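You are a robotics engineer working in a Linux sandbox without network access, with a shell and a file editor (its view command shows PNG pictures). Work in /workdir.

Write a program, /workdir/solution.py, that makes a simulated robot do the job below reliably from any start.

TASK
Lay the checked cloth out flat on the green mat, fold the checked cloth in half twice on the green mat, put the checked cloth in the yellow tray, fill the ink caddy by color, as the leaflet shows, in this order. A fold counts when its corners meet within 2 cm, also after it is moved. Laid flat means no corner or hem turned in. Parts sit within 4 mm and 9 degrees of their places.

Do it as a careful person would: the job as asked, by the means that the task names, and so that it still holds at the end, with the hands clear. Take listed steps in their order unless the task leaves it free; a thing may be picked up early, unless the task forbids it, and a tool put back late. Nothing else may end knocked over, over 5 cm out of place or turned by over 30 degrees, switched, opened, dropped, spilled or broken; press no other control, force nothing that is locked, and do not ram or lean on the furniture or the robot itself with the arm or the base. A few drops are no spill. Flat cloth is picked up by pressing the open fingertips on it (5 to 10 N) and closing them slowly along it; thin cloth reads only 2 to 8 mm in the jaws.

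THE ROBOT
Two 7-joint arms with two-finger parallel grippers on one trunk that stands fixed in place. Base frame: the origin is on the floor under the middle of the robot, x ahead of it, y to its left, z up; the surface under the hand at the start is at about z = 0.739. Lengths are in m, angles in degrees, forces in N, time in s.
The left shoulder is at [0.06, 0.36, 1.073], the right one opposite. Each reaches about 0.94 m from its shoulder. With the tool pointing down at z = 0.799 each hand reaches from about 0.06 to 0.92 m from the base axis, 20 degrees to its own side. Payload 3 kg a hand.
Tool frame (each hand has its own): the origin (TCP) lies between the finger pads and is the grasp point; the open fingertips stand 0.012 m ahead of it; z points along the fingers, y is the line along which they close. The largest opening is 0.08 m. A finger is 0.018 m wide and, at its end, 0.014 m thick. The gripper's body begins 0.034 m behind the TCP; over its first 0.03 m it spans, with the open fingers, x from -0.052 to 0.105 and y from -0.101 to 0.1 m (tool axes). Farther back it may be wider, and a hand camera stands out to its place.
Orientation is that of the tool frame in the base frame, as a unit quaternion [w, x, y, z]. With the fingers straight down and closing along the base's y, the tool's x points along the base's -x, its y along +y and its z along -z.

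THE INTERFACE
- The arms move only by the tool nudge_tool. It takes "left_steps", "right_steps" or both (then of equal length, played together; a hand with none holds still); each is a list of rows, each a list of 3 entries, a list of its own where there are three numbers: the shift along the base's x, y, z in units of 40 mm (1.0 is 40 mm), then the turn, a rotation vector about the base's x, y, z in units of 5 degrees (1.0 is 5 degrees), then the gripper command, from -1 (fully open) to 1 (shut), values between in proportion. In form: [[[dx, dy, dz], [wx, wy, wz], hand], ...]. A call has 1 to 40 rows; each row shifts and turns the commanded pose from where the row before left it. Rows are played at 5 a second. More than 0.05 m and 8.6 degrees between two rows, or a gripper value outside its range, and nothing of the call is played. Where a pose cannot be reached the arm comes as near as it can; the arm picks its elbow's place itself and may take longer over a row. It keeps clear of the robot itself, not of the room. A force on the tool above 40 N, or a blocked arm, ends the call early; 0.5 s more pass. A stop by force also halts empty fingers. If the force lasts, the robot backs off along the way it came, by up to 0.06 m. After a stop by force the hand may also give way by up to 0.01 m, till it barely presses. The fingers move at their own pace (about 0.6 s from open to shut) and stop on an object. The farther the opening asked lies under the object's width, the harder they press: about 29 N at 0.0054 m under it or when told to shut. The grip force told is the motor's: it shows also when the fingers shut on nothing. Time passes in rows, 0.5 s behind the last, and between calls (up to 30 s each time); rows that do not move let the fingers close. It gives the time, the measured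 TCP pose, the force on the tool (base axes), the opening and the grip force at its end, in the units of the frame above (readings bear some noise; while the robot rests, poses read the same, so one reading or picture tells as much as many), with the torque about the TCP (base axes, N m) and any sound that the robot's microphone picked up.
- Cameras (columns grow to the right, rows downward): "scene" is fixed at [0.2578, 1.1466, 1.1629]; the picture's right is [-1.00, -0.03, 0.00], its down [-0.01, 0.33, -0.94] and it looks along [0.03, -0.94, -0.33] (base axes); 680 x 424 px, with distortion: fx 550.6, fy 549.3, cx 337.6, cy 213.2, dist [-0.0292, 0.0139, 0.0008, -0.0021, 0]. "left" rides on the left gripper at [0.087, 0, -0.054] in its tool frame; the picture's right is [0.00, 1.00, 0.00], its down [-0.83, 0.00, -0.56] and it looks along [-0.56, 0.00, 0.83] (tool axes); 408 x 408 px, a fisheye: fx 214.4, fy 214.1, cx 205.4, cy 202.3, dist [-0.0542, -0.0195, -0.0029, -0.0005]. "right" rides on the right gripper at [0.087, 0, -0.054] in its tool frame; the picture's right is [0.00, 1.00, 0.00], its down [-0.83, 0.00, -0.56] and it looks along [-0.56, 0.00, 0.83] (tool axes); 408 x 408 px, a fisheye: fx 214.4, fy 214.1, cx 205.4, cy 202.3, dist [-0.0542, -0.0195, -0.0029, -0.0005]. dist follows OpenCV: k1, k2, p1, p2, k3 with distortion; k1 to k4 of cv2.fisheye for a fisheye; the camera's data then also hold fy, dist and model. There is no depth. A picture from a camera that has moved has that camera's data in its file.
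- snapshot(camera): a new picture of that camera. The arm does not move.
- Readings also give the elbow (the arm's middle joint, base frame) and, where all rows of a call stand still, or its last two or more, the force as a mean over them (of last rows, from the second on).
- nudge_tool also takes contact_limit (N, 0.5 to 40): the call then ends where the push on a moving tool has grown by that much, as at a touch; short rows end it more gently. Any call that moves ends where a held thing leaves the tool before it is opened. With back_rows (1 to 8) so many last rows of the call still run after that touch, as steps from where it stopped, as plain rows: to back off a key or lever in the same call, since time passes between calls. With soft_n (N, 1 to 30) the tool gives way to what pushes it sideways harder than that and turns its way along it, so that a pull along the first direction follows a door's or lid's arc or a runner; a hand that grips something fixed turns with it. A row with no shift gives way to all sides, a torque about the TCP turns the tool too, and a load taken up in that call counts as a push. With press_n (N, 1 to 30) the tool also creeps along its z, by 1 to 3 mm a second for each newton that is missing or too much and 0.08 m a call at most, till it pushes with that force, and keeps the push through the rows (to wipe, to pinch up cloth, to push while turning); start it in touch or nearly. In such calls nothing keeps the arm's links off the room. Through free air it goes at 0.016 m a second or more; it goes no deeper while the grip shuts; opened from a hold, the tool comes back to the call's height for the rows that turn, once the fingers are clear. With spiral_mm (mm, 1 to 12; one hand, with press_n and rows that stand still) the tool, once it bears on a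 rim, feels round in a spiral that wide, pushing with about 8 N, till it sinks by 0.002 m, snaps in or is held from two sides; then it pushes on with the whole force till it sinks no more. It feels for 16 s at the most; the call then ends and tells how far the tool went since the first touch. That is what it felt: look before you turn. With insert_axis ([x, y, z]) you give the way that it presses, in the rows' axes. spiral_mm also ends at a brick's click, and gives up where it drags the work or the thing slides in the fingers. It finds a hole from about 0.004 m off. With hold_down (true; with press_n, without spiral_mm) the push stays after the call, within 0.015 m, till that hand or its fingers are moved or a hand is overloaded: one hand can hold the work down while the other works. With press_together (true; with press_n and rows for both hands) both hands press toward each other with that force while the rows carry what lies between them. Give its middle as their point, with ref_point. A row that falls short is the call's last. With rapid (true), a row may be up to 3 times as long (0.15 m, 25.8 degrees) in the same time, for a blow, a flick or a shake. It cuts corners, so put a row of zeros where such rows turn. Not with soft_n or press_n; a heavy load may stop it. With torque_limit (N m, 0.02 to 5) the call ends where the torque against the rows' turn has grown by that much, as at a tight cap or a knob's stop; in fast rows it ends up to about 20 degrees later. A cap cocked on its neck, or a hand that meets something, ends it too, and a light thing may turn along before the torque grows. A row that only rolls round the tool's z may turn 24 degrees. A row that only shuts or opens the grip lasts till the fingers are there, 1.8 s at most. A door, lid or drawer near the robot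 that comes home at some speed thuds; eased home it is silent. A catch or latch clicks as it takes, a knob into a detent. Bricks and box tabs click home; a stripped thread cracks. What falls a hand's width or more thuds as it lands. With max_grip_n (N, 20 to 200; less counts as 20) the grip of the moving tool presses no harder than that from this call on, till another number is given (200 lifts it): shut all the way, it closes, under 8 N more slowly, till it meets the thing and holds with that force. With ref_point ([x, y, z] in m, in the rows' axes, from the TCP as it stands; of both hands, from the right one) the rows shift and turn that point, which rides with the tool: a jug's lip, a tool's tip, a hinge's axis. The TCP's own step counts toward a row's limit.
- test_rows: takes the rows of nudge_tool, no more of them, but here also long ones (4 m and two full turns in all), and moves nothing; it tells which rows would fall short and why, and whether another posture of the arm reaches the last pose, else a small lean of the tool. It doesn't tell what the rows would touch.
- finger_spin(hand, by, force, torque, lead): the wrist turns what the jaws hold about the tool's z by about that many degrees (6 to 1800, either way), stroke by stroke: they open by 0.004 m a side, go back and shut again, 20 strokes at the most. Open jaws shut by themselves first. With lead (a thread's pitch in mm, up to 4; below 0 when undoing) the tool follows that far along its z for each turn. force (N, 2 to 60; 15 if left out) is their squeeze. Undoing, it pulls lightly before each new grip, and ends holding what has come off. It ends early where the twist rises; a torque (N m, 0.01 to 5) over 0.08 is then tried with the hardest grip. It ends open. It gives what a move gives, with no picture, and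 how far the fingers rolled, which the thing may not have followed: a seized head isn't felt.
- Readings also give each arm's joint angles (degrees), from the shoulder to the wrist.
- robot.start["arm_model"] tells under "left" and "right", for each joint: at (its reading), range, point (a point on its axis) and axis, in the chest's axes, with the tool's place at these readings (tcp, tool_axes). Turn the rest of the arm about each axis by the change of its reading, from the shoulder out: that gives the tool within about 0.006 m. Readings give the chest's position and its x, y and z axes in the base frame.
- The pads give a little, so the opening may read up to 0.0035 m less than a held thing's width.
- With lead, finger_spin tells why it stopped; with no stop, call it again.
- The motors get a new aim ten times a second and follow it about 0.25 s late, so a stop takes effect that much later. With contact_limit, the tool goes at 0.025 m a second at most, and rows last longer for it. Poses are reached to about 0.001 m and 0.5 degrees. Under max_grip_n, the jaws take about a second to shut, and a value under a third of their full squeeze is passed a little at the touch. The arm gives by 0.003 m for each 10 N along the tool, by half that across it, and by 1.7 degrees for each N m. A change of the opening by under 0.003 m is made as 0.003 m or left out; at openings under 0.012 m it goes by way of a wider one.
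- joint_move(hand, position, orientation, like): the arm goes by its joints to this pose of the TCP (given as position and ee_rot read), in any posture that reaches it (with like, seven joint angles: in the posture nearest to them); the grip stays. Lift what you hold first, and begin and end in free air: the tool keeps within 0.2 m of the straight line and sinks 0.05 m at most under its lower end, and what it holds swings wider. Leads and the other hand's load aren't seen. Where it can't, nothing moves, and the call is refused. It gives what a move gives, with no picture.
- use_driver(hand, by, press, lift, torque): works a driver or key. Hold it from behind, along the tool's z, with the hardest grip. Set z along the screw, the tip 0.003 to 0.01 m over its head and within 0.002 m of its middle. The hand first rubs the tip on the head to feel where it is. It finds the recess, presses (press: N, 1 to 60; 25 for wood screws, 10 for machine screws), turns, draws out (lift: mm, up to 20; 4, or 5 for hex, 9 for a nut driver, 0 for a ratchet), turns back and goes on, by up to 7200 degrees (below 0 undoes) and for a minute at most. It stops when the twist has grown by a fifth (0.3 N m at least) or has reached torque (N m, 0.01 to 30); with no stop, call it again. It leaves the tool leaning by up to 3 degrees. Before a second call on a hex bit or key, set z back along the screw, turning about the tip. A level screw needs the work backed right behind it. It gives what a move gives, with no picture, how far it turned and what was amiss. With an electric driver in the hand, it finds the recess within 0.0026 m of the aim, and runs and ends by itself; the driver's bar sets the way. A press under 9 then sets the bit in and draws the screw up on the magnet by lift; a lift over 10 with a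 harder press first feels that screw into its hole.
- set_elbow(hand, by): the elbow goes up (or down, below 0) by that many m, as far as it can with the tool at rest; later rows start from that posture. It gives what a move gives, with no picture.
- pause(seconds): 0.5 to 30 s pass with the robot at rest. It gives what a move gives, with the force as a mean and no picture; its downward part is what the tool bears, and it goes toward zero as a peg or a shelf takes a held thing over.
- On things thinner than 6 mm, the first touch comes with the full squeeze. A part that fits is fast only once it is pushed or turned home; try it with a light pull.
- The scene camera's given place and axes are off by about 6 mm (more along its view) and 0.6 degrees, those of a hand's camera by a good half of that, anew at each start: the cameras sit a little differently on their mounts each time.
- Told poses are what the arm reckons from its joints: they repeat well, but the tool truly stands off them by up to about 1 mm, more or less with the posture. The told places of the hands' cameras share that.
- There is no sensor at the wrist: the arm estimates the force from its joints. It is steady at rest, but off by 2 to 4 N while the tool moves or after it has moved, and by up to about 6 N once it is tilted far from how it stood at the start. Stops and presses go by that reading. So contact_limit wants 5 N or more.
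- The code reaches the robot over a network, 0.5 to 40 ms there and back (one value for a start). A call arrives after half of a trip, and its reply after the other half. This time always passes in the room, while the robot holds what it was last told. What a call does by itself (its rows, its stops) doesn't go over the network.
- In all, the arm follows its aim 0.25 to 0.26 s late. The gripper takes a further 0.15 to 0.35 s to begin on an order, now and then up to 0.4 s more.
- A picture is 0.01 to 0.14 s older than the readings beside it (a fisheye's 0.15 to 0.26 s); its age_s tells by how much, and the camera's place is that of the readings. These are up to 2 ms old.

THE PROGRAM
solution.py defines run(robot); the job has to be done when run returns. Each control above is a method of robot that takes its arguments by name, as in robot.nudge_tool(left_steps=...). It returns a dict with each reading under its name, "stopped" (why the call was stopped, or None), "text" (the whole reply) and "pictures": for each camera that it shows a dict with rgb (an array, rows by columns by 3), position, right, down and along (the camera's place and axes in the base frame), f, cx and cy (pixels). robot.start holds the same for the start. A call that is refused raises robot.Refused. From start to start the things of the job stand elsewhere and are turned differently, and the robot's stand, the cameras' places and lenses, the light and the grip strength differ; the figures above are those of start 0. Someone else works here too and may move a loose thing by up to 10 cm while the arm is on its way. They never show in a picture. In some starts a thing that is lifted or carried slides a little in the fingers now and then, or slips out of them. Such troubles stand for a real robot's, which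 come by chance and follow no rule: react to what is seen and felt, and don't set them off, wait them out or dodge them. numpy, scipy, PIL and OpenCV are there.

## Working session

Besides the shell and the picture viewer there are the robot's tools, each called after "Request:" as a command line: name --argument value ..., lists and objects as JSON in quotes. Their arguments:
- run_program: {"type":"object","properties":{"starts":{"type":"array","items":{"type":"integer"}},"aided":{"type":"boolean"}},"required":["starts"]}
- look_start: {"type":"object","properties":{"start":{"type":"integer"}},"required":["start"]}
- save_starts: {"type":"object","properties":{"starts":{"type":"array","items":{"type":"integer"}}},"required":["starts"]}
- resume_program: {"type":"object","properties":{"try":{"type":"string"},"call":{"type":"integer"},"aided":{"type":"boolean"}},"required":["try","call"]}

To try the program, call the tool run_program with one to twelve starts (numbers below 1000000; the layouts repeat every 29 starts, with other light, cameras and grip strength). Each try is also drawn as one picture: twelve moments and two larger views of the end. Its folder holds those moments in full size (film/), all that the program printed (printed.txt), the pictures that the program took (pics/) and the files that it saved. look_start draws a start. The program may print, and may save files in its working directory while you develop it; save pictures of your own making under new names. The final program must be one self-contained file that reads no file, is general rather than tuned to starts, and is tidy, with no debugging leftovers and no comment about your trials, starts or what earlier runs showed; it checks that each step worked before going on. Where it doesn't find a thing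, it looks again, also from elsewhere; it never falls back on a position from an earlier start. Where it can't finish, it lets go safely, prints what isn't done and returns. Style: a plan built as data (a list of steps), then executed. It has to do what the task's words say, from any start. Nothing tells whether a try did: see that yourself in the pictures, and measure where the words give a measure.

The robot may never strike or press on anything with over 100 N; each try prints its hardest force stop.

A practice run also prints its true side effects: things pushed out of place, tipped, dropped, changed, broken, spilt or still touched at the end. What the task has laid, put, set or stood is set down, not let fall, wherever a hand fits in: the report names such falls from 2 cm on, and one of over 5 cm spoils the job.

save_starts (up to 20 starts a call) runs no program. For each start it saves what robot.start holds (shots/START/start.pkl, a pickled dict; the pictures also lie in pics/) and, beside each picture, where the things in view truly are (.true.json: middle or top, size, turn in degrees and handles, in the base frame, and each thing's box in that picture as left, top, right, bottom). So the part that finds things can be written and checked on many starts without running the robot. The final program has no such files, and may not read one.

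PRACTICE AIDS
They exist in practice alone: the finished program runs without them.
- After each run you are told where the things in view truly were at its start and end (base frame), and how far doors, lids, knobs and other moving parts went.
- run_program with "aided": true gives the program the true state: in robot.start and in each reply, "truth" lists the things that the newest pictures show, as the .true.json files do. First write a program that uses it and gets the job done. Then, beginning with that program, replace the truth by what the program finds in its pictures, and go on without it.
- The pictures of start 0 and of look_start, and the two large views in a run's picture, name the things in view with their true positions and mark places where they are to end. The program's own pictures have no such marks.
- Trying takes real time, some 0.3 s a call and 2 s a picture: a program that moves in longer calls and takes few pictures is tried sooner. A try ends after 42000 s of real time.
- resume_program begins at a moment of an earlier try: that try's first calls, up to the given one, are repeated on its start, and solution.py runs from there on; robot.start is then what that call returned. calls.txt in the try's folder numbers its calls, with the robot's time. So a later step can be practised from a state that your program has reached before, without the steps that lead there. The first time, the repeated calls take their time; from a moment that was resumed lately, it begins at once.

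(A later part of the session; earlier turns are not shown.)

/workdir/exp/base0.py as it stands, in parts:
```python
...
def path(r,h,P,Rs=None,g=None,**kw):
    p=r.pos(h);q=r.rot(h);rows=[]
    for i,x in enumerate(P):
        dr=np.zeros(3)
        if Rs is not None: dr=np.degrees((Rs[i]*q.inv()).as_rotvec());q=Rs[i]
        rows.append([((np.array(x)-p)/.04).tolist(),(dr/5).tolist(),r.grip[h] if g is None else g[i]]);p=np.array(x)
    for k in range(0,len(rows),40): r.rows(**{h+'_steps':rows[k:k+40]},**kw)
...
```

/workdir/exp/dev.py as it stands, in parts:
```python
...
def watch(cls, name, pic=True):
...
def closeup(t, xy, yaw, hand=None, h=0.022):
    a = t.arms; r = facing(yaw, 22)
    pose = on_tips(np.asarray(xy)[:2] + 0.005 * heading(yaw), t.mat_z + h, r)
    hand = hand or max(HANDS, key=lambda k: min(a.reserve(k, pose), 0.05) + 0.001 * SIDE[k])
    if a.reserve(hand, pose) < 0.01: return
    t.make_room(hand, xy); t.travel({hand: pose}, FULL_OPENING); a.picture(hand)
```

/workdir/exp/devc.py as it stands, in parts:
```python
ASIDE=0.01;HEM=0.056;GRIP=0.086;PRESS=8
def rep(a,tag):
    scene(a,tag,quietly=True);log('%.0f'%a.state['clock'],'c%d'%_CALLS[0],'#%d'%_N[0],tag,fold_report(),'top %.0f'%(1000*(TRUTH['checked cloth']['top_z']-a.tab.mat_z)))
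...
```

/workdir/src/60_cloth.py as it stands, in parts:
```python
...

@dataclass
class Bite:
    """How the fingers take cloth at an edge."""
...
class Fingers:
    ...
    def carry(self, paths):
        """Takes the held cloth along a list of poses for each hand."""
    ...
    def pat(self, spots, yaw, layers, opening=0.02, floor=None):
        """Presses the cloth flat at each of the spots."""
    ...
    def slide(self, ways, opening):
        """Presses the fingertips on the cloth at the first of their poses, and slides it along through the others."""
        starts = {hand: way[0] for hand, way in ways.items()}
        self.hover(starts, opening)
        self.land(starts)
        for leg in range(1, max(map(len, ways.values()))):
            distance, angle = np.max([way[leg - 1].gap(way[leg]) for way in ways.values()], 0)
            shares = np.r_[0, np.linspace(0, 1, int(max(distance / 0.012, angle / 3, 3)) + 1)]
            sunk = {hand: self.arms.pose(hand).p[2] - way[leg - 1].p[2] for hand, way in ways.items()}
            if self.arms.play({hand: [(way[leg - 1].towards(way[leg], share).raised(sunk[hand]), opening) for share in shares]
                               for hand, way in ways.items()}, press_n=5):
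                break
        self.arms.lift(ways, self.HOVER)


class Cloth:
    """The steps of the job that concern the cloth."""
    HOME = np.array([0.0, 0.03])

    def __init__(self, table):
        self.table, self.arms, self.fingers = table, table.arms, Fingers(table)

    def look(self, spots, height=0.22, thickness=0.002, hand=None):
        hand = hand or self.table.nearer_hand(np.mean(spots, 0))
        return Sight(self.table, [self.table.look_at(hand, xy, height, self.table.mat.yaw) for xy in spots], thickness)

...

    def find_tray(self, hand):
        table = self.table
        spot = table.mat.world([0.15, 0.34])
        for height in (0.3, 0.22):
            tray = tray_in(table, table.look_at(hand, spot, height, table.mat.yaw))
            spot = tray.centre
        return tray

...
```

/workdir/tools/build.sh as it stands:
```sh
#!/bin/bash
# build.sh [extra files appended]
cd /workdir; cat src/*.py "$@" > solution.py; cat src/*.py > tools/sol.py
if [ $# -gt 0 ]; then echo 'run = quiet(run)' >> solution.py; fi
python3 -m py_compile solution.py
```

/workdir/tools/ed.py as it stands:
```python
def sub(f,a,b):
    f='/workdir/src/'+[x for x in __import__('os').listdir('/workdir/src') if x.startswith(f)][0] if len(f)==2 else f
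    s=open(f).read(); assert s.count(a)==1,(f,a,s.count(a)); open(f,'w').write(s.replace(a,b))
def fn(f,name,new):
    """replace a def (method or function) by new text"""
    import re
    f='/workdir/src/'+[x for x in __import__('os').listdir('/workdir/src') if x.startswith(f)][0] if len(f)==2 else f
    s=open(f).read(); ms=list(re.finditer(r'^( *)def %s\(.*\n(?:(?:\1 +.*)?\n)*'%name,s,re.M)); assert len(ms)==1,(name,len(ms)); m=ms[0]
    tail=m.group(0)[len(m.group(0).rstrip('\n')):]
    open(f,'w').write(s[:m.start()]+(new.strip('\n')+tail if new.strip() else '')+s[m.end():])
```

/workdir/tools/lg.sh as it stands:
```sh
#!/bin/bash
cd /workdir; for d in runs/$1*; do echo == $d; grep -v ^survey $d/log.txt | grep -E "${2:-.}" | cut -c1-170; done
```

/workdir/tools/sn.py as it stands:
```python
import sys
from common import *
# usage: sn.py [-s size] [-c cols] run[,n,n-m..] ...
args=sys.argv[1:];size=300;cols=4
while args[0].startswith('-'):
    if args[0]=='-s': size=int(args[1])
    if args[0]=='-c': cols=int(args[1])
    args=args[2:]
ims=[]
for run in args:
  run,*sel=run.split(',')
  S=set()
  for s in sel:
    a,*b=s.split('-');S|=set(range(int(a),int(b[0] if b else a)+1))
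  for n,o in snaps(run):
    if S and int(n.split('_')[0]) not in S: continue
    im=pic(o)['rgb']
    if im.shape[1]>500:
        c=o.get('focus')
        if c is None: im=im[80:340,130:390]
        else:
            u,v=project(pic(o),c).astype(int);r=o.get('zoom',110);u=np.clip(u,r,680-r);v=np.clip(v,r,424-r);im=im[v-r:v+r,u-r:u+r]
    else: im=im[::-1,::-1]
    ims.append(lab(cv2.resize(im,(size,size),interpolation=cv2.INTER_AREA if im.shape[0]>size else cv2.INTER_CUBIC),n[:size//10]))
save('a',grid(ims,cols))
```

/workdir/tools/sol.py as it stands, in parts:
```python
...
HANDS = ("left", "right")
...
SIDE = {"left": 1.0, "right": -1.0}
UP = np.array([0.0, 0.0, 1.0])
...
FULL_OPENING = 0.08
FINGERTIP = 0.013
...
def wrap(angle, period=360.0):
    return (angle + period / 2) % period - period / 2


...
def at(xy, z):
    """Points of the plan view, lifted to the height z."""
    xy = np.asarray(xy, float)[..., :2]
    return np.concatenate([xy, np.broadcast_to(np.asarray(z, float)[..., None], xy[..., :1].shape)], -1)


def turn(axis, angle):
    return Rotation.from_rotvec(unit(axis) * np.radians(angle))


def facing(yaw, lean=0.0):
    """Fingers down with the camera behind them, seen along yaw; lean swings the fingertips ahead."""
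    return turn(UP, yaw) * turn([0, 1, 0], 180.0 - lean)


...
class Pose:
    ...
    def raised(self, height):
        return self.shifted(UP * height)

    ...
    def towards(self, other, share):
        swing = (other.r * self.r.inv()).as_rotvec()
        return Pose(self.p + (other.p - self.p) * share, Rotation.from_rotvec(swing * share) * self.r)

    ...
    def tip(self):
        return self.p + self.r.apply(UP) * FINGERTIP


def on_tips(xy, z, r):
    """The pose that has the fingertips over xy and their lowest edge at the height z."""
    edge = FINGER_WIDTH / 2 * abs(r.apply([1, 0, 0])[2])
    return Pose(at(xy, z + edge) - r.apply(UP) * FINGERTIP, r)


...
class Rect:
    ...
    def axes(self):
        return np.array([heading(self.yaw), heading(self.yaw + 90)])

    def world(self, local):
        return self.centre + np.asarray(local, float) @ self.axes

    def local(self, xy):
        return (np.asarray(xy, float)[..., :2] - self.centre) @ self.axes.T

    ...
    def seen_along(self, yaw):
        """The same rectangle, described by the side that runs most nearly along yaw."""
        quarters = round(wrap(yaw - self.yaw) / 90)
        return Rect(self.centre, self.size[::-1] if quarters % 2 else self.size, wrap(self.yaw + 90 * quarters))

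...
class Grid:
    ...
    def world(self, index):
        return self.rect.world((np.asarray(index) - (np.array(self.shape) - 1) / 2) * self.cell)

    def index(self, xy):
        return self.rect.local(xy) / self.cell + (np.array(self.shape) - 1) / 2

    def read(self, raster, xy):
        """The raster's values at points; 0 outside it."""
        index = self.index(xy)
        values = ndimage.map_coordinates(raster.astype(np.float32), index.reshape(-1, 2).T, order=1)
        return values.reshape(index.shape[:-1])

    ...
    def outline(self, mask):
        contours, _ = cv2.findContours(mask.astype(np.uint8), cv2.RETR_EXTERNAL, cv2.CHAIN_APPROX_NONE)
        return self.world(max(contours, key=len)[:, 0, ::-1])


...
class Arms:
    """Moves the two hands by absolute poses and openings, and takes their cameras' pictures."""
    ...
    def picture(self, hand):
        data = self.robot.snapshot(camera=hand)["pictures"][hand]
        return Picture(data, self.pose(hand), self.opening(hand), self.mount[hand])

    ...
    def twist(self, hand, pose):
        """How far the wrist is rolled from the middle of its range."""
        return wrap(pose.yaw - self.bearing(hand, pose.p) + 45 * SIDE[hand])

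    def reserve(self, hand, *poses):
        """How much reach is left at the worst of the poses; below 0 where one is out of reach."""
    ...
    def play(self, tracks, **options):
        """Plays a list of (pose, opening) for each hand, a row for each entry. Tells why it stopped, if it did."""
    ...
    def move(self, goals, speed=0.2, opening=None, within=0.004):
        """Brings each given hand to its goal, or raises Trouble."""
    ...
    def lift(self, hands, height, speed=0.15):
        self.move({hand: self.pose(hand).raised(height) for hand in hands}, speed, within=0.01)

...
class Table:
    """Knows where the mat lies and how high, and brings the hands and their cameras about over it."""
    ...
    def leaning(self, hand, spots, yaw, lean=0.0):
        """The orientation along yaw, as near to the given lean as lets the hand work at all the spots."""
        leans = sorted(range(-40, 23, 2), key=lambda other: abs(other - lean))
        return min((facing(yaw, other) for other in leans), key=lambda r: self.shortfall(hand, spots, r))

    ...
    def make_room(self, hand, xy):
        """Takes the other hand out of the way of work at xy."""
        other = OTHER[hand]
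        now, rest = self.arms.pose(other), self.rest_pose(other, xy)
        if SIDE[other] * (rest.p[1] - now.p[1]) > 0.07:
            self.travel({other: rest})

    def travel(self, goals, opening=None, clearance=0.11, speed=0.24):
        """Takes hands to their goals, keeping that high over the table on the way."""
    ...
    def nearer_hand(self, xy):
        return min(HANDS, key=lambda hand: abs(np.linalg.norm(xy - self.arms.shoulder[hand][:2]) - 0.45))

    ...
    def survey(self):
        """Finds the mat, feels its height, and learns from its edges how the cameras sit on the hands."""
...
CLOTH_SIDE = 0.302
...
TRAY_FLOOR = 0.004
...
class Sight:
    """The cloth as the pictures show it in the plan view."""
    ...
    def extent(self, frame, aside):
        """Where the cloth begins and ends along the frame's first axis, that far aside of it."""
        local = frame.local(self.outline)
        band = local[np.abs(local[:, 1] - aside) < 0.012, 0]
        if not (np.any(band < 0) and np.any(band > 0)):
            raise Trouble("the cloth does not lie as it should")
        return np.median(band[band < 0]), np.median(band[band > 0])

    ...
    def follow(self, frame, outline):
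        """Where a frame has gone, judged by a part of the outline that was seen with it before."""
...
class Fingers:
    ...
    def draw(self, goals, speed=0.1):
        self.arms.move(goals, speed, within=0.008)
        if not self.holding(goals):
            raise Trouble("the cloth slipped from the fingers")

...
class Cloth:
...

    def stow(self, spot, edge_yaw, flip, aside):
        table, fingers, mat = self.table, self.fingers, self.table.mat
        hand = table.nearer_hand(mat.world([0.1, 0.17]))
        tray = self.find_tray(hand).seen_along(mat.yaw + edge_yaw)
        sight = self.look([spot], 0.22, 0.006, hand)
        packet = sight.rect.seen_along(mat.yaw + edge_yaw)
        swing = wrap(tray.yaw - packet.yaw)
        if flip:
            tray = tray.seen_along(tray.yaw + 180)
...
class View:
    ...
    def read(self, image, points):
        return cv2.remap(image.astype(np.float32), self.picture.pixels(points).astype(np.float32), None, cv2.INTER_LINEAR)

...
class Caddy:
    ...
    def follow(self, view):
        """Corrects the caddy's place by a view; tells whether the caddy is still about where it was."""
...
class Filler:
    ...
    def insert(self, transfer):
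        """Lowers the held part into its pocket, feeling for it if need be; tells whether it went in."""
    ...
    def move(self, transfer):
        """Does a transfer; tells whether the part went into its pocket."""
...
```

View /workdir/v/a.png

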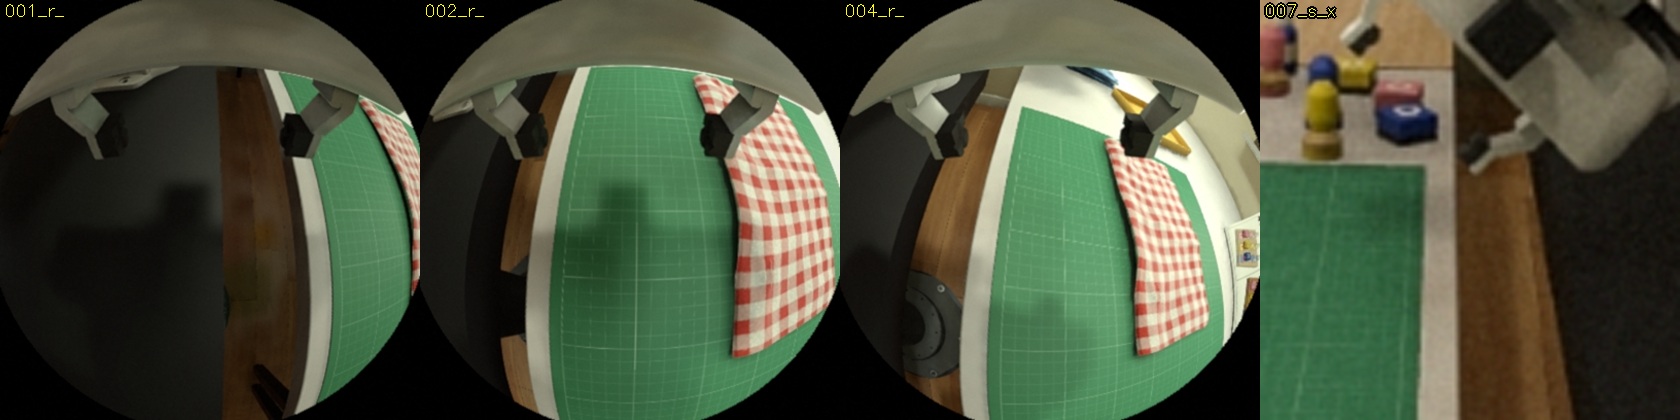

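```bash
cd /workdir && cp src/60_cloth.py exp/60_cloth_0104.txt && python3 - <<'EOF'
import sys; sys.path.insert(0,'tools')
from ed import *
sub('10','''@dataclass
class Rect:''','''def on_one_tip(tip, r, ahead, tilt, opening):
    """The pose with the fingers swung ahead by tilt that has the inner edge of the lower fingertip at tip."""
    swing = turn(np.cross(at(ahead, 0), UP), tilt)
    return Pose(tip + swing.apply(at(ahead, 0) * np.sign(tilt) * opening / 2 - r.apply(UP) * FINGERTIP), swing * r)


@dataclass
class Rect:''')
sub('60','''class Cloth:
    """The steps''','''    def turn_about(self, start, goal, press):
        """Slides folded cloth from one frame to another, with the open fingers pressed on it about a local point."""
        table, swing = self.table, wrap(goal.yaw - start.yaw)
        spots = [start.world(press), goal.world(press)]

        def way(hand, yaw):
            r = table.leaning(hand, spots[:1], yaw - swing)
            return [on_tips(xy, table.mat_z, turn(UP, angle) * r) for xy, angle in zip(spots, (0, swing))]

        def ease(option):
            hand, poses = option
            return min(self.arms.reserve(hand, *poses), 0.1) - poses[0].r.apply(UP)[2]

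        hand, poses = max(((hand, way(hand, goal.yaw + yaw)) for hand, yaw in product(HANDS, (0, 180))), key=ease)
        table.make_room(hand, goal.centre)
        self.slide({hand: poses}, 0.07)

    def take_overhang(self, hand, edge, r, ahead, overhang, tilt):
        """Reaches under the cloth that stands out over the table's edge, turns it up and takes it by its faces."""
        def pose(along, height, opening=FULL_OPENING):
            return on_one_tip(at(edge + ahead * along, self.table.z + height), r, ahead, tilt, opening)

        under = min(DIP * np.tan(np.radians(tilt)) + PUSH - overhang, -0.004)
        self.table.travel({hand: pose(-overhang - 0.008, 0.03)}, FULL_OPENING)
        self.arms.move({hand: pose(-overhang - 0.008, -DIP)}, 0.06)
        self.arms.move({hand: pose(under, -DIP)}, 0.04)
        self.arms.picture(hand)
        self.arms.move({hand: pose(under, 0.006)}, 0.04)
        self.arms.move({hand: pose(under + 0.012, 0.012)}, 0.04)
        self.arms.picture(hand)
        self.arms.play({hand: [(pose(under + 0.012, 0.012, opening), opening) for opening in np.r_[np.linspace(0.07, 0, 8), 0, 0, 0]]})
        self.arms.picture(hand)


class Cloth:
    """The steps''')
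sub('60','''        self.arms.lift(ways, self.HOVER)


    def turn_about''','''        self.arms.lift(ways, self.HOVER)

    def turn_about''')
sub('60','''    def find_tray(self, hand):''','''    def look_along(self, piece, hand=None):
        spots = [[0.0, 0.0]] if piece.size[0] < 0.2 else [[0.1, 0.0], [-0.1, 0.0]]
        sight = self.look(piece.world(spots), 0.22, 0.004, hand)
        return sight, sight.rect.seen_along(piece.yaw)

    def over_edge(self, piece):
        """Slides the piece so that its hind end stands out over the table's edge."""
        mat = self.table.mat
        goal = Rect(mat.world([TABLE_EDGE - OVERHANG + piece.size[0] / 2, self.HOME[1]]), piece.size, mat.yaw)
        for _ in range(3):
            self.fingers.turn_about(piece, goal, [0.01, 0.0])
            sight, piece = self.look_along(goal)
            if abs(goal.local(piece.centre)[0]) < 0.005 and abs(wrap(piece.yaw - goal.yaw)) < 3:
                break
        return sight, piece

    def take_at_edge(self, hand, sight, piece, aside, r):
        mat = self.table.mat
        end = piece.world([sight.extent(piece, aside)[0], aside])
        overhang = TABLE_EDGE - mat.local(end)[0]
        self.table.make_room(hand, end)
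        self.fingers.take_overhang(hand, end + overhang * piece.axes[0], r, piece.axes[0], overhang, TILT)

    def fold_at_edge(self, side):
        table, mat, fingers = self.table, self.table.mat, self.fingers
        _, piece = self.look_along(Rect(mat.world(self.HOME), np.array([1, 0.5]) * CLOTH_SIDE, mat.yaw - 90 * side))
        sight, piece = self.over_edge(piece)
        aside = ASIDE * side
        hind, front = sight.extent(piece, aside)
        hand = max(HANDS, key=lambda hand: abs(piece.centre[1] - self.arms.shoulder[hand][1]) if mat.centre[0] < 0.55 else -abs(piece.centre[1] - self.arms.shoulder[hand][1]))
        r = facing(piece.yaw - 90 * SIDE[hand])
        self.take_at_edge(hand, sight, piece, aside, r)
        start = self.arms.pose(hand)

        def pose(frame, along, height, opening):
            return on_one_tip(at(frame.world([front + along, aside]), table.mat_z + height),
                              turn(UP, frame.yaw - piece.yaw) * r, frame.axes[0], -END_TILT, opening)

        def arc(frame, shares):
            end = pose(frame, -HEM, 0.01, 0.0)
            return {hand: [start.towards(end, (1 - np.cos(angle)) / 2).raised(0.09 * np.sin(angle)) for angle in np.pi * shares]}

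        fingers.carry(arc(piece, np.arange(1, 14) / 24))
        lying = sight.outline[piece.local(sight.outline)[:, 0] > 0.06]
        moved = Sight(table, [self.arms.picture(hand)]).follow(piece, lying)
        fingers.carry(arc(moved, np.arange(14, 25) / 24))
        rep(self.arms, 'laid'); self.arms.picture(hand)
        self.arms.play({hand: [(pose(moved, 0.9 * opening - HEM, 0.01, opening), opening) for opening in np.linspace(0.012, 0.04, 6)]})
        self.arms.picture(hand)
        self.arms.lift([hand], 0.05)
        rep(self.arms, 'released')
        spots = [[0.02, y] for y in (0.0, 0.055, -0.055)] + [[0.12, -0.055], [0.12, 0.0], [0.12, 0.055]]
        self.fingers.pat(moved.world(np.array(spots) * [1, side]), moved.yaw + 90, 4)
        return Rect(moved.world([0.075, 0]), np.full(2, CLOTH_SIDE / 2), moved.yaw)

    def find_tray(self, hand):''')
EOF
cat > exp/e44.py <<'EOF'
TABLE_EDGE=-0.204;OVERHANG=0.025;DIP=0.022;PUSH=0.006;TILT=30;END_TILT=22;ASIDE=0.02;HEM=0.022
watch(Fingers,'take_overhang')
def run(robot):
    a=Arms(robot);t=Table(a);t.survey();c=Cloth(t);f=c.fingers;mat=t.mat
    p=c.fold_at_edge(1)
    c.look_along(p)
    closeup(t,p.world([0,0.06]),p.yaw-90)
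EOF
tools/build.sh exp/dev.py exp/devc.py exp/e44.py
```

```text
(no output)
```

Request:
resume_program --try "075_start17" --call 101 --aided true

```text
start 17: the program ran to its end; ended at 224 s after 46 calls; force stops 1, the hardest at 50 N; side effects: ink cloth is still touched; picture: runs/085_start17/film.png
truly, at the start (base frame, m): checked cloth middle [0.431, 0.513, 0.731], its own corners [[0.336, 0.67, 0.669], [0.327, 0.375, 0.664], [0.568, 0.362, 0.741], [0.575, 0.66, 0.738]], 85% lying open; green mat top [0.549, 0.167, 0.739], turned -89.0 degrees; yellow tray top [0.678, 0.545, 0.741], turned -98.0 degrees; pink ink cube middle [0.389, -0.11, 0.748], turned -92.0 degrees; pink dauber middle [0.464, -0.246, 0.763], turned -101.0 degrees; pink ink refill middle [0.484, -0.053, 0.767], turned 138.0 degrees; yellow ink cube middle [0.397, -0.203, 0.748], turned -113.0 degrees; yellow dauber middle [0.534, -0.082, 0.763], turned 20.0 degrees; yellow ink refill middle [0.521, -0.184, 0.767], turned -3.0 degrees; blue ink cube middle [0.463, -0.174, 0.748], turned 164.0 degrees; blue dauber middle [0.446, -0.112, 0.763], turned 83.0 degrees; blue ink refill middle [0.518, -0.238, 0.767], turned 103.0 degrees; oak ink caddy middle [0.65, -0.157, 0.748], turned -89.0 degrees; yellow tray middle [0.678, 0.545, 0.751], turned -98.0 degrees; ink caddy leaflet middle [0.881, -0.029, 0.87], turned -95.0 degrees
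truly, at the end (base frame, m): checked cloth middle [0.424, 0.202, 0.731], its own corners [[0.336, 0.282, 0.662], [0.566, 0.271, 0.74], [0.562, 0.273, 0.741], [0.306, 0.269, 0.673]], 45% lying open; green mat top [0.549, 0.167, 0.739], turned -89.0 degrees; yellow tray top [0.678, 0.545, 0.741], turned -98.0 degrees; pink ink cube middle [0.389, -0.11, 0.748], turned -92.0 degrees; pink dauber middle [0.464, -0.246, 0.763], turned -101.0 degrees; pink ink refill middle [0.484, -0.053, 0.767], turned 138.0 degrees; yellow ink cube middle [0.397, -0.203, 0.748], turned -113.0 degrees; yellow dauber middle [0.534, -0.082, 0.763], turned 20.0 degrees; yellow ink refill middle [0.521, -0.184, 0.767], turned -3.0 degrees; blue ink cube middle [0.463, -0.174, 0.748], turned 164.0 degrees; blue dauber middle [0.446, -0.112, 0.763], turned 83.0 degrees; blue ink refill middle [0.518, -0.238, 0.767], turned 103.0 degrees; folded blue baby t-shirt middle [0.538, 0.761, 0.766]; folded blue baby t-shirt middle [0.533, 0.755, 0.747]; yellow tray middle [0.678, 0.545, 0.751], turned -98.0 degrees
CRASH Trouble('a hand met something on its way') [('take_at_edge', 1085), ('_w', 1934), ('take_overhang', 903), ('move', 382)]
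```

```bash
cd /workdir && tools/lg.sh 085; cd tools; python3 sn.py -s 380 -c 4 085,$(ls ../runs/085*/ | grep -E '_[lr]_.*(take_over|_fold_at_edge.pkl|closeup)' | cut -c5-7 | sed 's/^0*//' | paste -sd,)
```

```text
== runs/085_start17
   sight [1, 2] at [-29,32] size [150,294] yaw 0.0 area 0.49 gaps [1,5,1,3]
185 c12 #3 slide HALF [[-3,9,-8],[4,-2,-1]] top 10 0.51
   sight [4, 5] at [-59,32] size [253,151] yaw -1.4 area 0.43 gaps [3,5,5,1]
197 c24 #6 slide HALF [[14,9,-11],[4,-2,-1]] top 10 0.48
   sight [7, 8] at [-70,30] size [231,151] yaw -1.0 area 0.39 gaps [3,6,4,2]
210 c36 #9 slide HALF [[9,10,-7],[5,-2,-1]] top 11 0.46
   sight [10, 11] at [-76,30] size [220,151] yaw -0.6 area 0.37 gaps [3,2,2,2]
   !! 224.1 take_overhang.move.glide stopped in row 5 (right hand): the force on the tool passed its limit at 50 N (the readings are from after the
224 c46 #12 take_overhang HALF [[30,12,-11],[4,-2,-1]] top 12 0.45Traceback (most recent call last):
  File "/workdir/tools/sn.py", line 14, in <module>
    a,*b=s.split('-');S|=set(range(int(a),int(b[0] if b else a)+1))
                                   ~~~^^^
ValueError: invalid literal for int() with base 10: ''
```

View /workdir/v/a.png

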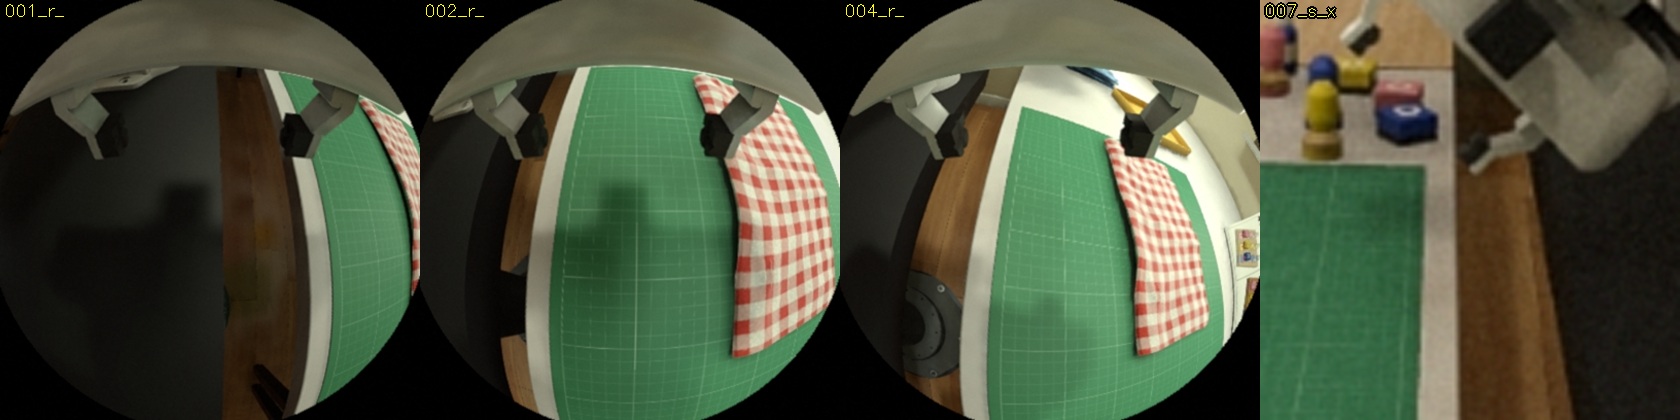

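```bash
cd /workdir && python3 - <<'EOF'
import sys; sys.path.insert(0,'tools')
from ed import *
sub('60','''            sight, piece = self.look_along(goal)
''','''            sight, seen = self.look_along(goal)
            piece = Rect(seen.world([(seen.size[0] - goal.size[0]) / 2, 0.0]), goal.size, seen.yaw)
''')
sub('60','''piece.world([sight.extent(piece, aside)[0], aside])''','''piece.world([-piece.size[0] / 2, aside])''')
EOF
cat > tools/sv.sh <<'EOF'
#!/bin/bash
# sv.sh RUN regex [size] [cols]
cd /workdir/tools; rm -f ../v/a.png; python3 sn.py -s ${3:-380} -c ${4:-4} $1,$(ls ../runs/$1*/ | grep '^snap' | grep -E "$2" | cut -c5-7 | sed 's/^0*//' | paste -sd,)
EOF
chmod +x tools/sv.sh
tools/build.sh exp/dev.py exp/devc.py exp/e44.py
```

```text
(no output)
```

Request:
resume_program --try "075_start17" --call 101 --aided true

```text
start 17: the program ran to its end; ended at 211 s after 35 calls; force stops 0; side effects: ink cloth is still touched; picture: runs/086_start17/film.png
truly, at the start (base frame, m): checked cloth middle [0.431, 0.513, 0.731], its own corners [[0.336, 0.67, 0.669], [0.327, 0.375, 0.664], [0.568, 0.362, 0.741], [0.575, 0.66, 0.738]], 85% lying open; green mat top [0.549, 0.167, 0.739], turned -89.0 degrees; yellow tray top [0.678, 0.545, 0.741], turned -98.0 degrees; pink ink cube middle [0.389, -0.11, 0.748], turned -92.0 degrees; pink dauber middle [0.464, -0.246, 0.763], turned -101.0 degrees; pink ink refill middle [0.484, -0.053, 0.767], turned 138.0 degrees; yellow ink cube middle [0.397, -0.203, 0.748], turned -113.0 degrees; yellow dauber middle [0.534, -0.082, 0.763], turned 20.0 degrees; yellow ink refill middle [0.521, -0.184, 0.767], turned -3.0 degrees; blue ink cube middle [0.463, -0.174, 0.748], turned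 164.0 degrees; blue dauber middle [0.446, -0.112, 0.763], turned 83.0 degrees; blue ink refill middle [0.518, -0.238, 0.767], turned 103.0 degrees; oak ink caddy middle [0.65, -0.157, 0.748], turned -89.0 degrees; yellow tray middle [0.678, 0.545, 0.751], turned -98.0 degrees; ink caddy leaflet middle [0.881, -0.029, 0.87], turned -95.0 degrees
truly, at the end (base frame, m): checked cloth middle [0.532, 0.201, 0.763], its own corners [[0.543, 0.269, 0.821], [0.604, 0.27, 0.74], [0.601, 0.271, 0.741], [0.58, 0.262, 0.842]], 25% lying open; green mat top [0.549, 0.167, 0.739], turned -89.0 degrees; yellow tray top [0.678, 0.545, 0.741], turned -98.0 degrees; pink ink cube middle [0.389, -0.11, 0.748], turned -92.0 degrees; pink dauber middle [0.464, -0.246, 0.763], turned -101.0 degrees; pink ink refill middle [0.484, -0.053, 0.767], turned 138.0 degrees; yellow ink cube middle [0.397, -0.203, 0.748], turned -113.0 degrees; yellow dauber middle [0.534, -0.082, 0.763], turned 20.0 degrees; yellow ink refill middle [0.521, -0.184, 0.767], turned -3.0 degrees; blue ink cube middle [0.463, -0.174, 0.748], turned 164.0 degrees; blue dauber middle [0.446, -0.112, 0.763], turned 83.0 degrees; blue ink refill middle [0.518, -0.238, 0.767], turned 103.0 degrees; folded blue baby t-shirt middle [0.538, 0.761, 0.766]; folded blue baby t-shirt middle [0.533, 0.755, 0.747]; yellow tray middle [0.678, 0.545, 0.751], turned -98.0 degrees; oak ink caddy middle [0.65, -0.157, 0.748], turned -89.0 degrees
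CRASH Refused('row 1 steps farther than a row can; nothing moved') [('_pl', 1881), ('play', 345), ('call', 68), ('_answer', 54)]
```

```bash
cd /workdir && tools/lg.sh 086; tools/sv.sh 086 '_[lr].*(take_over|_fold_at_edge.pkl|closeup)'
```

```text
== runs/086_start17
   sight [1, 2] at [-28,31] size [149,293] yaw -0.0 area 0.49 gaps [1,6,1,3]
185 c12 #3 slide HALF [[-1,9,-9],[4,-1,-1]] top 10 0.51
   sight [4, 5] at [-60,31] size [251,151] yaw -1.1 area 0.42 gaps [3,5,5,2]
206 c29 #9 take_overhang 3.4 HALF [[-9,1,-44],[4,-1,-1]] top 51 0.48
   sight [10] at [-62,42] size [243,163] yaw -6.2 area 0.43 gaps [12,18,40,3]
   follow [-6,2] 1.2
   !! 211.2 run.fold_at_edge.carry right hand out of reach, approached as far as the arm can: row 6 (row 6: the arm is stretched; short by 0.005 
211 c33 #11 laid HALF [[-36,8,-21],[3,-1,-1]] top 103
```

View /workdir/v/a.png

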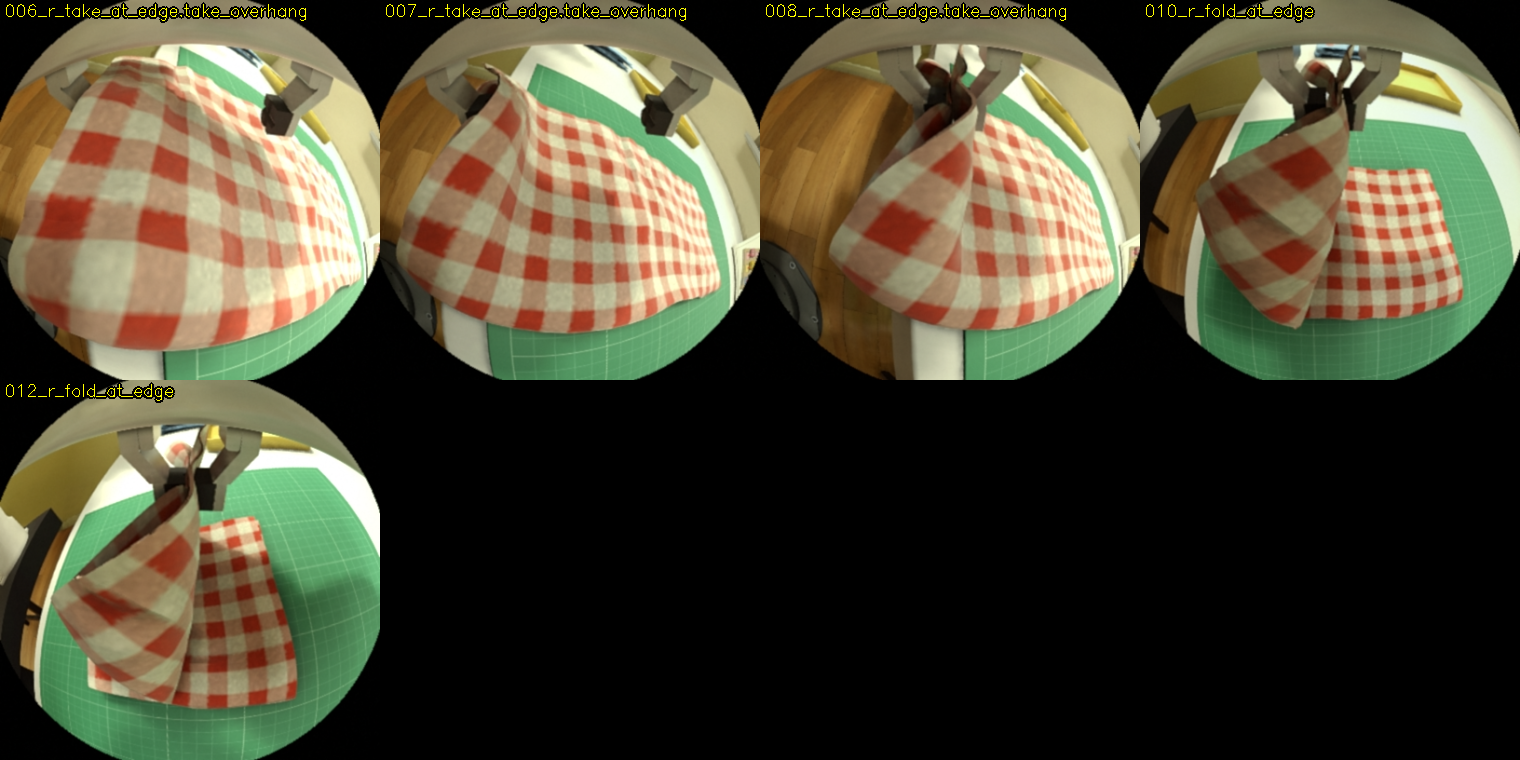

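```bash
cd /workdir && python3 - <<'EOF'
import sys,re; sys.path.insert(0,'tools')
from ed import *
s=open('src/60_cloth.py').read()
a=s.index("        hand = max(HANDS, key=lambda hand: abs(piece.centre[1]");b=s.index("        self.take_at_edge(hand, sight, piece, aside, r)")
s=s[:a]+'''
        def ease(option):
            hand, r = option
            poses = [on_one_tip(at(piece.world([along, aside]), table.z), r, piece.axes[0], tilt, opening)
                     for along, tilt, opening in ((hind, TILT, FULL_OPENING), (front, -END_TILT, 0.04))]
            return min(self.arms.reserve(hand, *poses), 0.06) - 0.5 * r.apply(UP)[2] - 0.00002 * abs(self.arms.twist(hand, poses[0]))

        hand, r = max(((hand, facing(piece.yaw + yaw, lean)) for hand, yaw, lean in product(HANDS, (90, -90), (0, 10, 20))), key=ease)
'''+s[b:]
open('src/60_cloth.py','w').write(s)
EOF
sed -i 's/^TABLE_EDGE.*/TABLE_EDGE=-0.204;OVERHANG=0.018;DIP=0.028;PUSH=0.0;TILT=30;END_TILT=22;ASIDE=0.04;HEM=0.02/' exp/e44.py
tools/build.sh exp/dev.py exp/devc.py exp/e44.py
```

```text
(no output)
```

Request:
resume_program --try "075_start17" --call 101 --aided true

```text
start 17: the program ran to its end; ended at 243 s after 51 calls; force stops 0; side effects: none; picture: runs/087_start17/film.png
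truly, at the start (base frame, m): checked cloth middle [0.431, 0.513, 0.731], its own corners [[0.336, 0.67, 0.669], [0.327, 0.375, 0.664], [0.568, 0.362, 0.741], [0.575, 0.66, 0.738]], 85% lying open; green mat top [0.549, 0.167, 0.739], turned -89.0 degrees; yellow tray top [0.678, 0.545, 0.741], turned -98.0 degrees; pink ink cube middle [0.389, -0.11, 0.748], turned -92.0 degrees; pink dauber middle [0.464, -0.246, 0.763], turned -101.0 degrees; pink ink refill middle [0.484, -0.053, 0.767], turned 138.0 degrees; yellow ink cube middle [0.397, -0.203, 0.748], turned -113.0 degrees; yellow dauber middle [0.534, -0.082, 0.763], turned 20.0 degrees; yellow ink refill middle [0.521, -0.184, 0.767], turned -3.0 degrees; blue ink cube middle [0.463, -0.174, 0.748], turned 164.0 degrees; blue dauber middle [0.446, -0.112, 0.763], turned 83.0 degrees; blue ink refill middle [0.518, -0.238, 0.767], turned 103.0 degrees; oak ink caddy middle [0.65, -0.157, 0.748], turned -89.0 degrees; yellow tray middle [0.678, 0.545, 0.751], turned -98.0 degrees; ink caddy leaflet middle [0.881, -0.029, 0.87], turned -95.0 degrees
truly, at the end (base frame, m): checked cloth middle [0.56, 0.2, 0.743], its own corners [[0.638, 0.277, 0.745], [0.631, 0.267, 0.74], [0.627, 0.269, 0.742], [0.642, 0.262, 0.743]], 27% lying open; green mat top [0.549, 0.167, 0.739], turned -89.0 degrees; yellow tray top [0.678, 0.545, 0.741], turned -98.0 degrees; pink ink cube middle [0.389, -0.11, 0.748], turned -92.0 degrees; pink dauber middle [0.464, -0.246, 0.763], turned -101.0 degrees; pink ink refill middle [0.484, -0.053, 0.767], turned 138.0 degrees; yellow ink cube middle [0.397, -0.203, 0.748], turned -113.0 degrees; yellow dauber middle [0.534, -0.082, 0.763], turned 20.0 degrees; yellow ink refill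 middle [0.521, -0.184, 0.767], turned -3.0 degrees; blue ink cube middle [0.463, -0.174, 0.748], turned 164.0 degrees; blue dauber middle [0.446, -0.112, 0.763], turned 83.0 degrees; blue ink refill middle [0.518, -0.238, 0.767], turned 103.0 degrees; yellow tray middle [0.678, 0.545, 0.751], turned -98.0 degrees; oak ink caddy middle [0.65, -0.157, 0.748], turned -89.0 degrees; ink caddy leaflet middle [0.881, -0.029, 0.87], turned -95.0 degrees
```

```bash
cd /workdir && tools/lg.sh 087; tools/sv.sh 087 '_[lr].*(take_over|_fold_at_edge.pkl|closeup|_look_along.look)' 330 5
```

```text
== runs/087_start17
   sight [1, 2] at [-28,31] size [149,293] yaw -0.0 area 0.49 gaps [1,6,1,3]
185 c12 #3 slide HALF [[-4,10,-5],[4,-1,-1]] top 10 0.52
   sight [4, 5] at [-55,31] size [260,151] yaw -1.2 area 0.44 gaps [3,5,3,2]
206 c30 #9 take_overhang 2.6 HALF [[-4,9,-1],[4,-1,-1]] top 34 0.51
   sight [10] at [-28,-29] size [182,269] yaw -9.0 area 0.39 gaps [5,6,1,119]
   follow [3,-4] -0.2
213 c34 #11 laid ALL4 37 [[-4,2,1],[-8,-10,32],[-9,0,36]] top 37
216 c39 #14 released ALL4 18 [[-4,2,1],[11,-8,3],[12,4,5]] top 23
233 c45 #15 pat ALL4 17 [[-4,2,2],[11,-5,3],[7,10,5]] top 18 0.27
   sight [16] at [9,34] size [153,154] yaw -3.9 area 0.26 gaps [2,4,5,2]
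```

View /workdir/v/a.png

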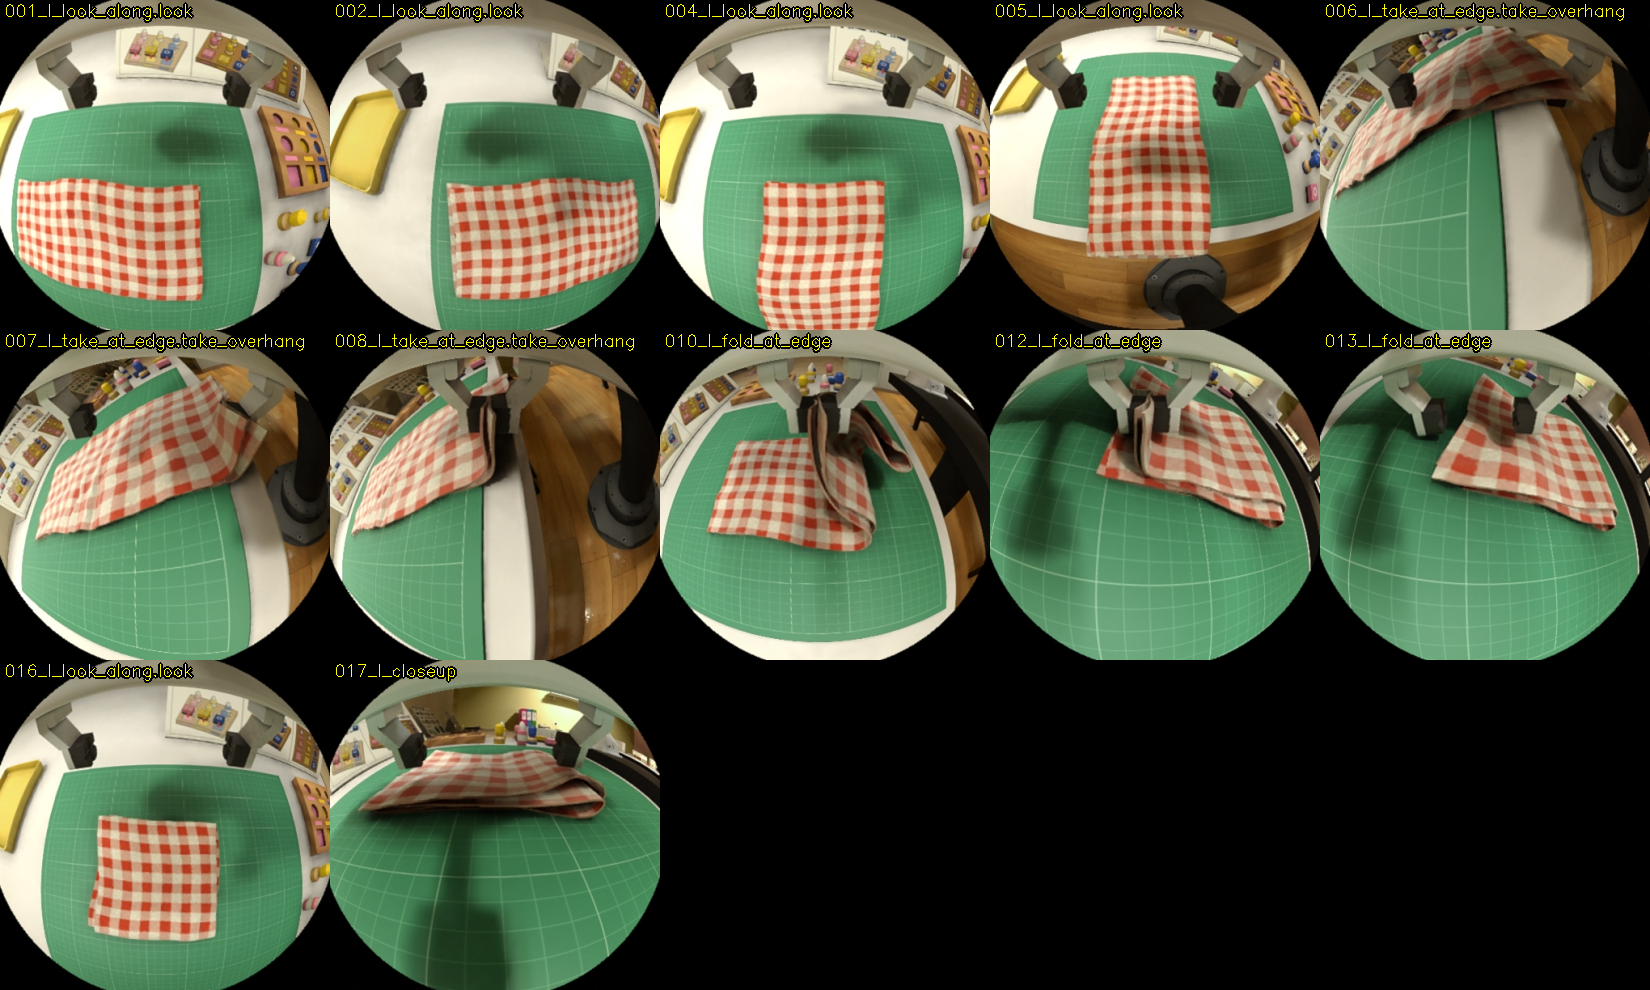

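```bash
cd /workdir && python3 - <<'EOF'
import sys,re; sys.path.insert(0,'tools')
from ed import *
sub('60','''    def stow(self, spot''','''    def stow_at_edge(self, packet, side):
        table, fingers, mat = self.table, self.fingers, self.table.mat
        hand = table.nearer_hand(mat.world([0.1, 0.17]))
        tray = self.find_tray(hand).seen_along(mat.yaw)
        _, piece = self.look_along(packet.seen_along(packet.yaw - 90 * side))
        sight, piece = self.over_edge(piece)
        aside = ASIDE2 * side
        r = facing(piece.yaw - 90 * SIDE[hand])
        self.take_at_edge(hand, sight, piece, aside, r)

        def pose(frame, along, height, tilt, opening=0.0):
            return on_one_tip(at(frame.world([along, aside]), table.z + TRAY_FLOOR + height),
                              turn(UP, frame.yaw - piece.yaw) * r, frame.axes[0], tilt, opening)

        for along, height in ((-0.04, 0.07), (0.01, 0.12), (0.05, 0.19)):
            fingers.draw({hand: pose(piece, along, height, TILT)})
        rep(self.arms, 'hang'); self.arms.picture(hand)
        fingers.draw({hand: pose(tray, 0.06, 0.19, TILT)})
        fingers.draw({hand: pose(tray, 0.06, 0.135, TILT)})
        rep(self.arms, 'over')
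        fingers.carry({hand: [pose(tray, 0.075 - 0.12 * np.sin(angle), 0.01 + 0.115 * np.cos(angle), np.interp(angle, [0.8, 1.4], [TILT, 20]))
                              for angle in np.linspace(0.15, np.pi / 2, 14)]})
        rep(self.arms, 'laid'); self.arms.picture(hand)
        self.arms.play({hand: [(pose(tray, -0.045 - 0.7 * opening, 0.01 + 0.3 * opening, 20, opening), opening) for opening in np.linspace(0.012, 0.036, 6)]})
        self.arms.picture(hand)
        self.arms.lift([hand], 0.05)
        rep(self.arms, 'released')
        p = self.look([tray.centre], 0.17, 0.008, hand).rect
        fingers.pat(p.world([[-0.05, 0.04], [-0.05, -0.04], [0.0, 0.0], [0.05, 0.04], [0.05, -0.04]]), tray.yaw, 4, floor=table.z + TRAY_FLOOR)
        self.look([tray.centre], 0.17, 0.008, hand)

    def stow(self, spot''')
EOF
cat > exp/e44.py <<'EOF'
TABLE_EDGE=-0.204;OVERHANG=0.018;DIP=0.028;PUSH=0.0;TILT=30;END_TILT=22;ASIDE=0.04;HEM=0.03;ASIDE2=0.03
watch(Fingers,'take_overhang')
def run(robot):
    a=Arms(robot);t=Table(a);t.survey();c=Cloth(t);f=c.fingers;mat=t.mat
    side=-1
    p=c.fold_at_edge(side)
    c.stow_at_edge(p,side)
EOF
tools/build.sh exp/dev.py exp/devc.py exp/e44.py
```

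```text
(no output)
```

Request:
resume_program --try "075_start17" --call 101 --aided true

```text
start 17: the program ran to its end; ended at 325 s after 102 calls; force stops 0; side effects: none; picture: runs/088_start17/film.png
truly, at the start (base frame, m): checked cloth middle [0.431, 0.513, 0.731], its own corners [[0.336, 0.67, 0.669], [0.327, 0.375, 0.664], [0.568, 0.362, 0.741], [0.575, 0.66, 0.738]], 85% lying open; green mat top [0.549, 0.167, 0.739], turned -89.0 degrees; yellow tray top [0.678, 0.545, 0.741], turned -98.0 degrees; pink ink cube middle [0.389, -0.11, 0.748], turned -92.0 degrees; pink dauber middle [0.464, -0.246, 0.763], turned -101.0 degrees; pink ink refill middle [0.484, -0.053, 0.767], turned 138.0 degrees; yellow ink cube middle [0.397, -0.203, 0.748], turned -113.0 degrees; yellow dauber middle [0.534, -0.082, 0.763], turned 20.0 degrees; yellow ink refill middle [0.521, -0.184, 0.767], turned -3.0 degrees; blue ink cube middle [0.463, -0.174, 0.748], turned 164.0 degrees; blue dauber middle [0.446, -0.112, 0.763], turned 83.0 degrees; blue ink refill middle [0.518, -0.238, 0.767], turned 103.0 degrees; oak ink caddy middle [0.65, -0.157, 0.748], turned -89.0 degrees; yellow tray middle [0.678, 0.545, 0.751], turned -98.0 degrees; ink caddy leaflet middle [0.881, -0.029, 0.87], turned -95.0 degrees
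truly, at the end (base frame, m): checked cloth middle [0.678, 0.535, 0.747], its own corners [[0.595, 0.478, 0.742], [0.594, 0.484, 0.75], [0.593, 0.485, 0.747], [0.605, 0.478, 0.744]], 25% lying open; green mat top [0.549, 0.167, 0.739], turned -89.0 degrees; yellow tray top [0.678, 0.545, 0.741], turned -98.0 degrees; pink ink cube middle [0.389, -0.11, 0.748], turned -92.0 degrees; pink dauber middle [0.464, -0.246, 0.763], turned -101.0 degrees; pink ink refill middle [0.484, -0.053, 0.767], turned 138.0 degrees; yellow ink cube middle [0.397, -0.203, 0.748], turned -113.0 degrees; yellow dauber middle [0.534, -0.082, 0.763], turned 20.0 degrees; yellow ink refill middle [0.521, -0.184, 0.767], turned -3.0 degrees; blue ink cube middle [0.463, -0.174, 0.748], turned 164.0 degrees; blue dauber middle [0.446, -0.112, 0.763], turned 83.0 degrees; blue ink refill middle [0.518, -0.238, 0.767], turned 103.0 degrees; yellow tray middle [0.678, 0.545, 0.751], turned -98.0 degrees; folded blue baby t-shirt middle [0.538, 0.761, 0.766]; folded blue baby t-shirt middle [0.533, 0.755, 0.747]; oak ink caddy middle [0.65, -0.157, 0.748], turned -89.0 degrees
```

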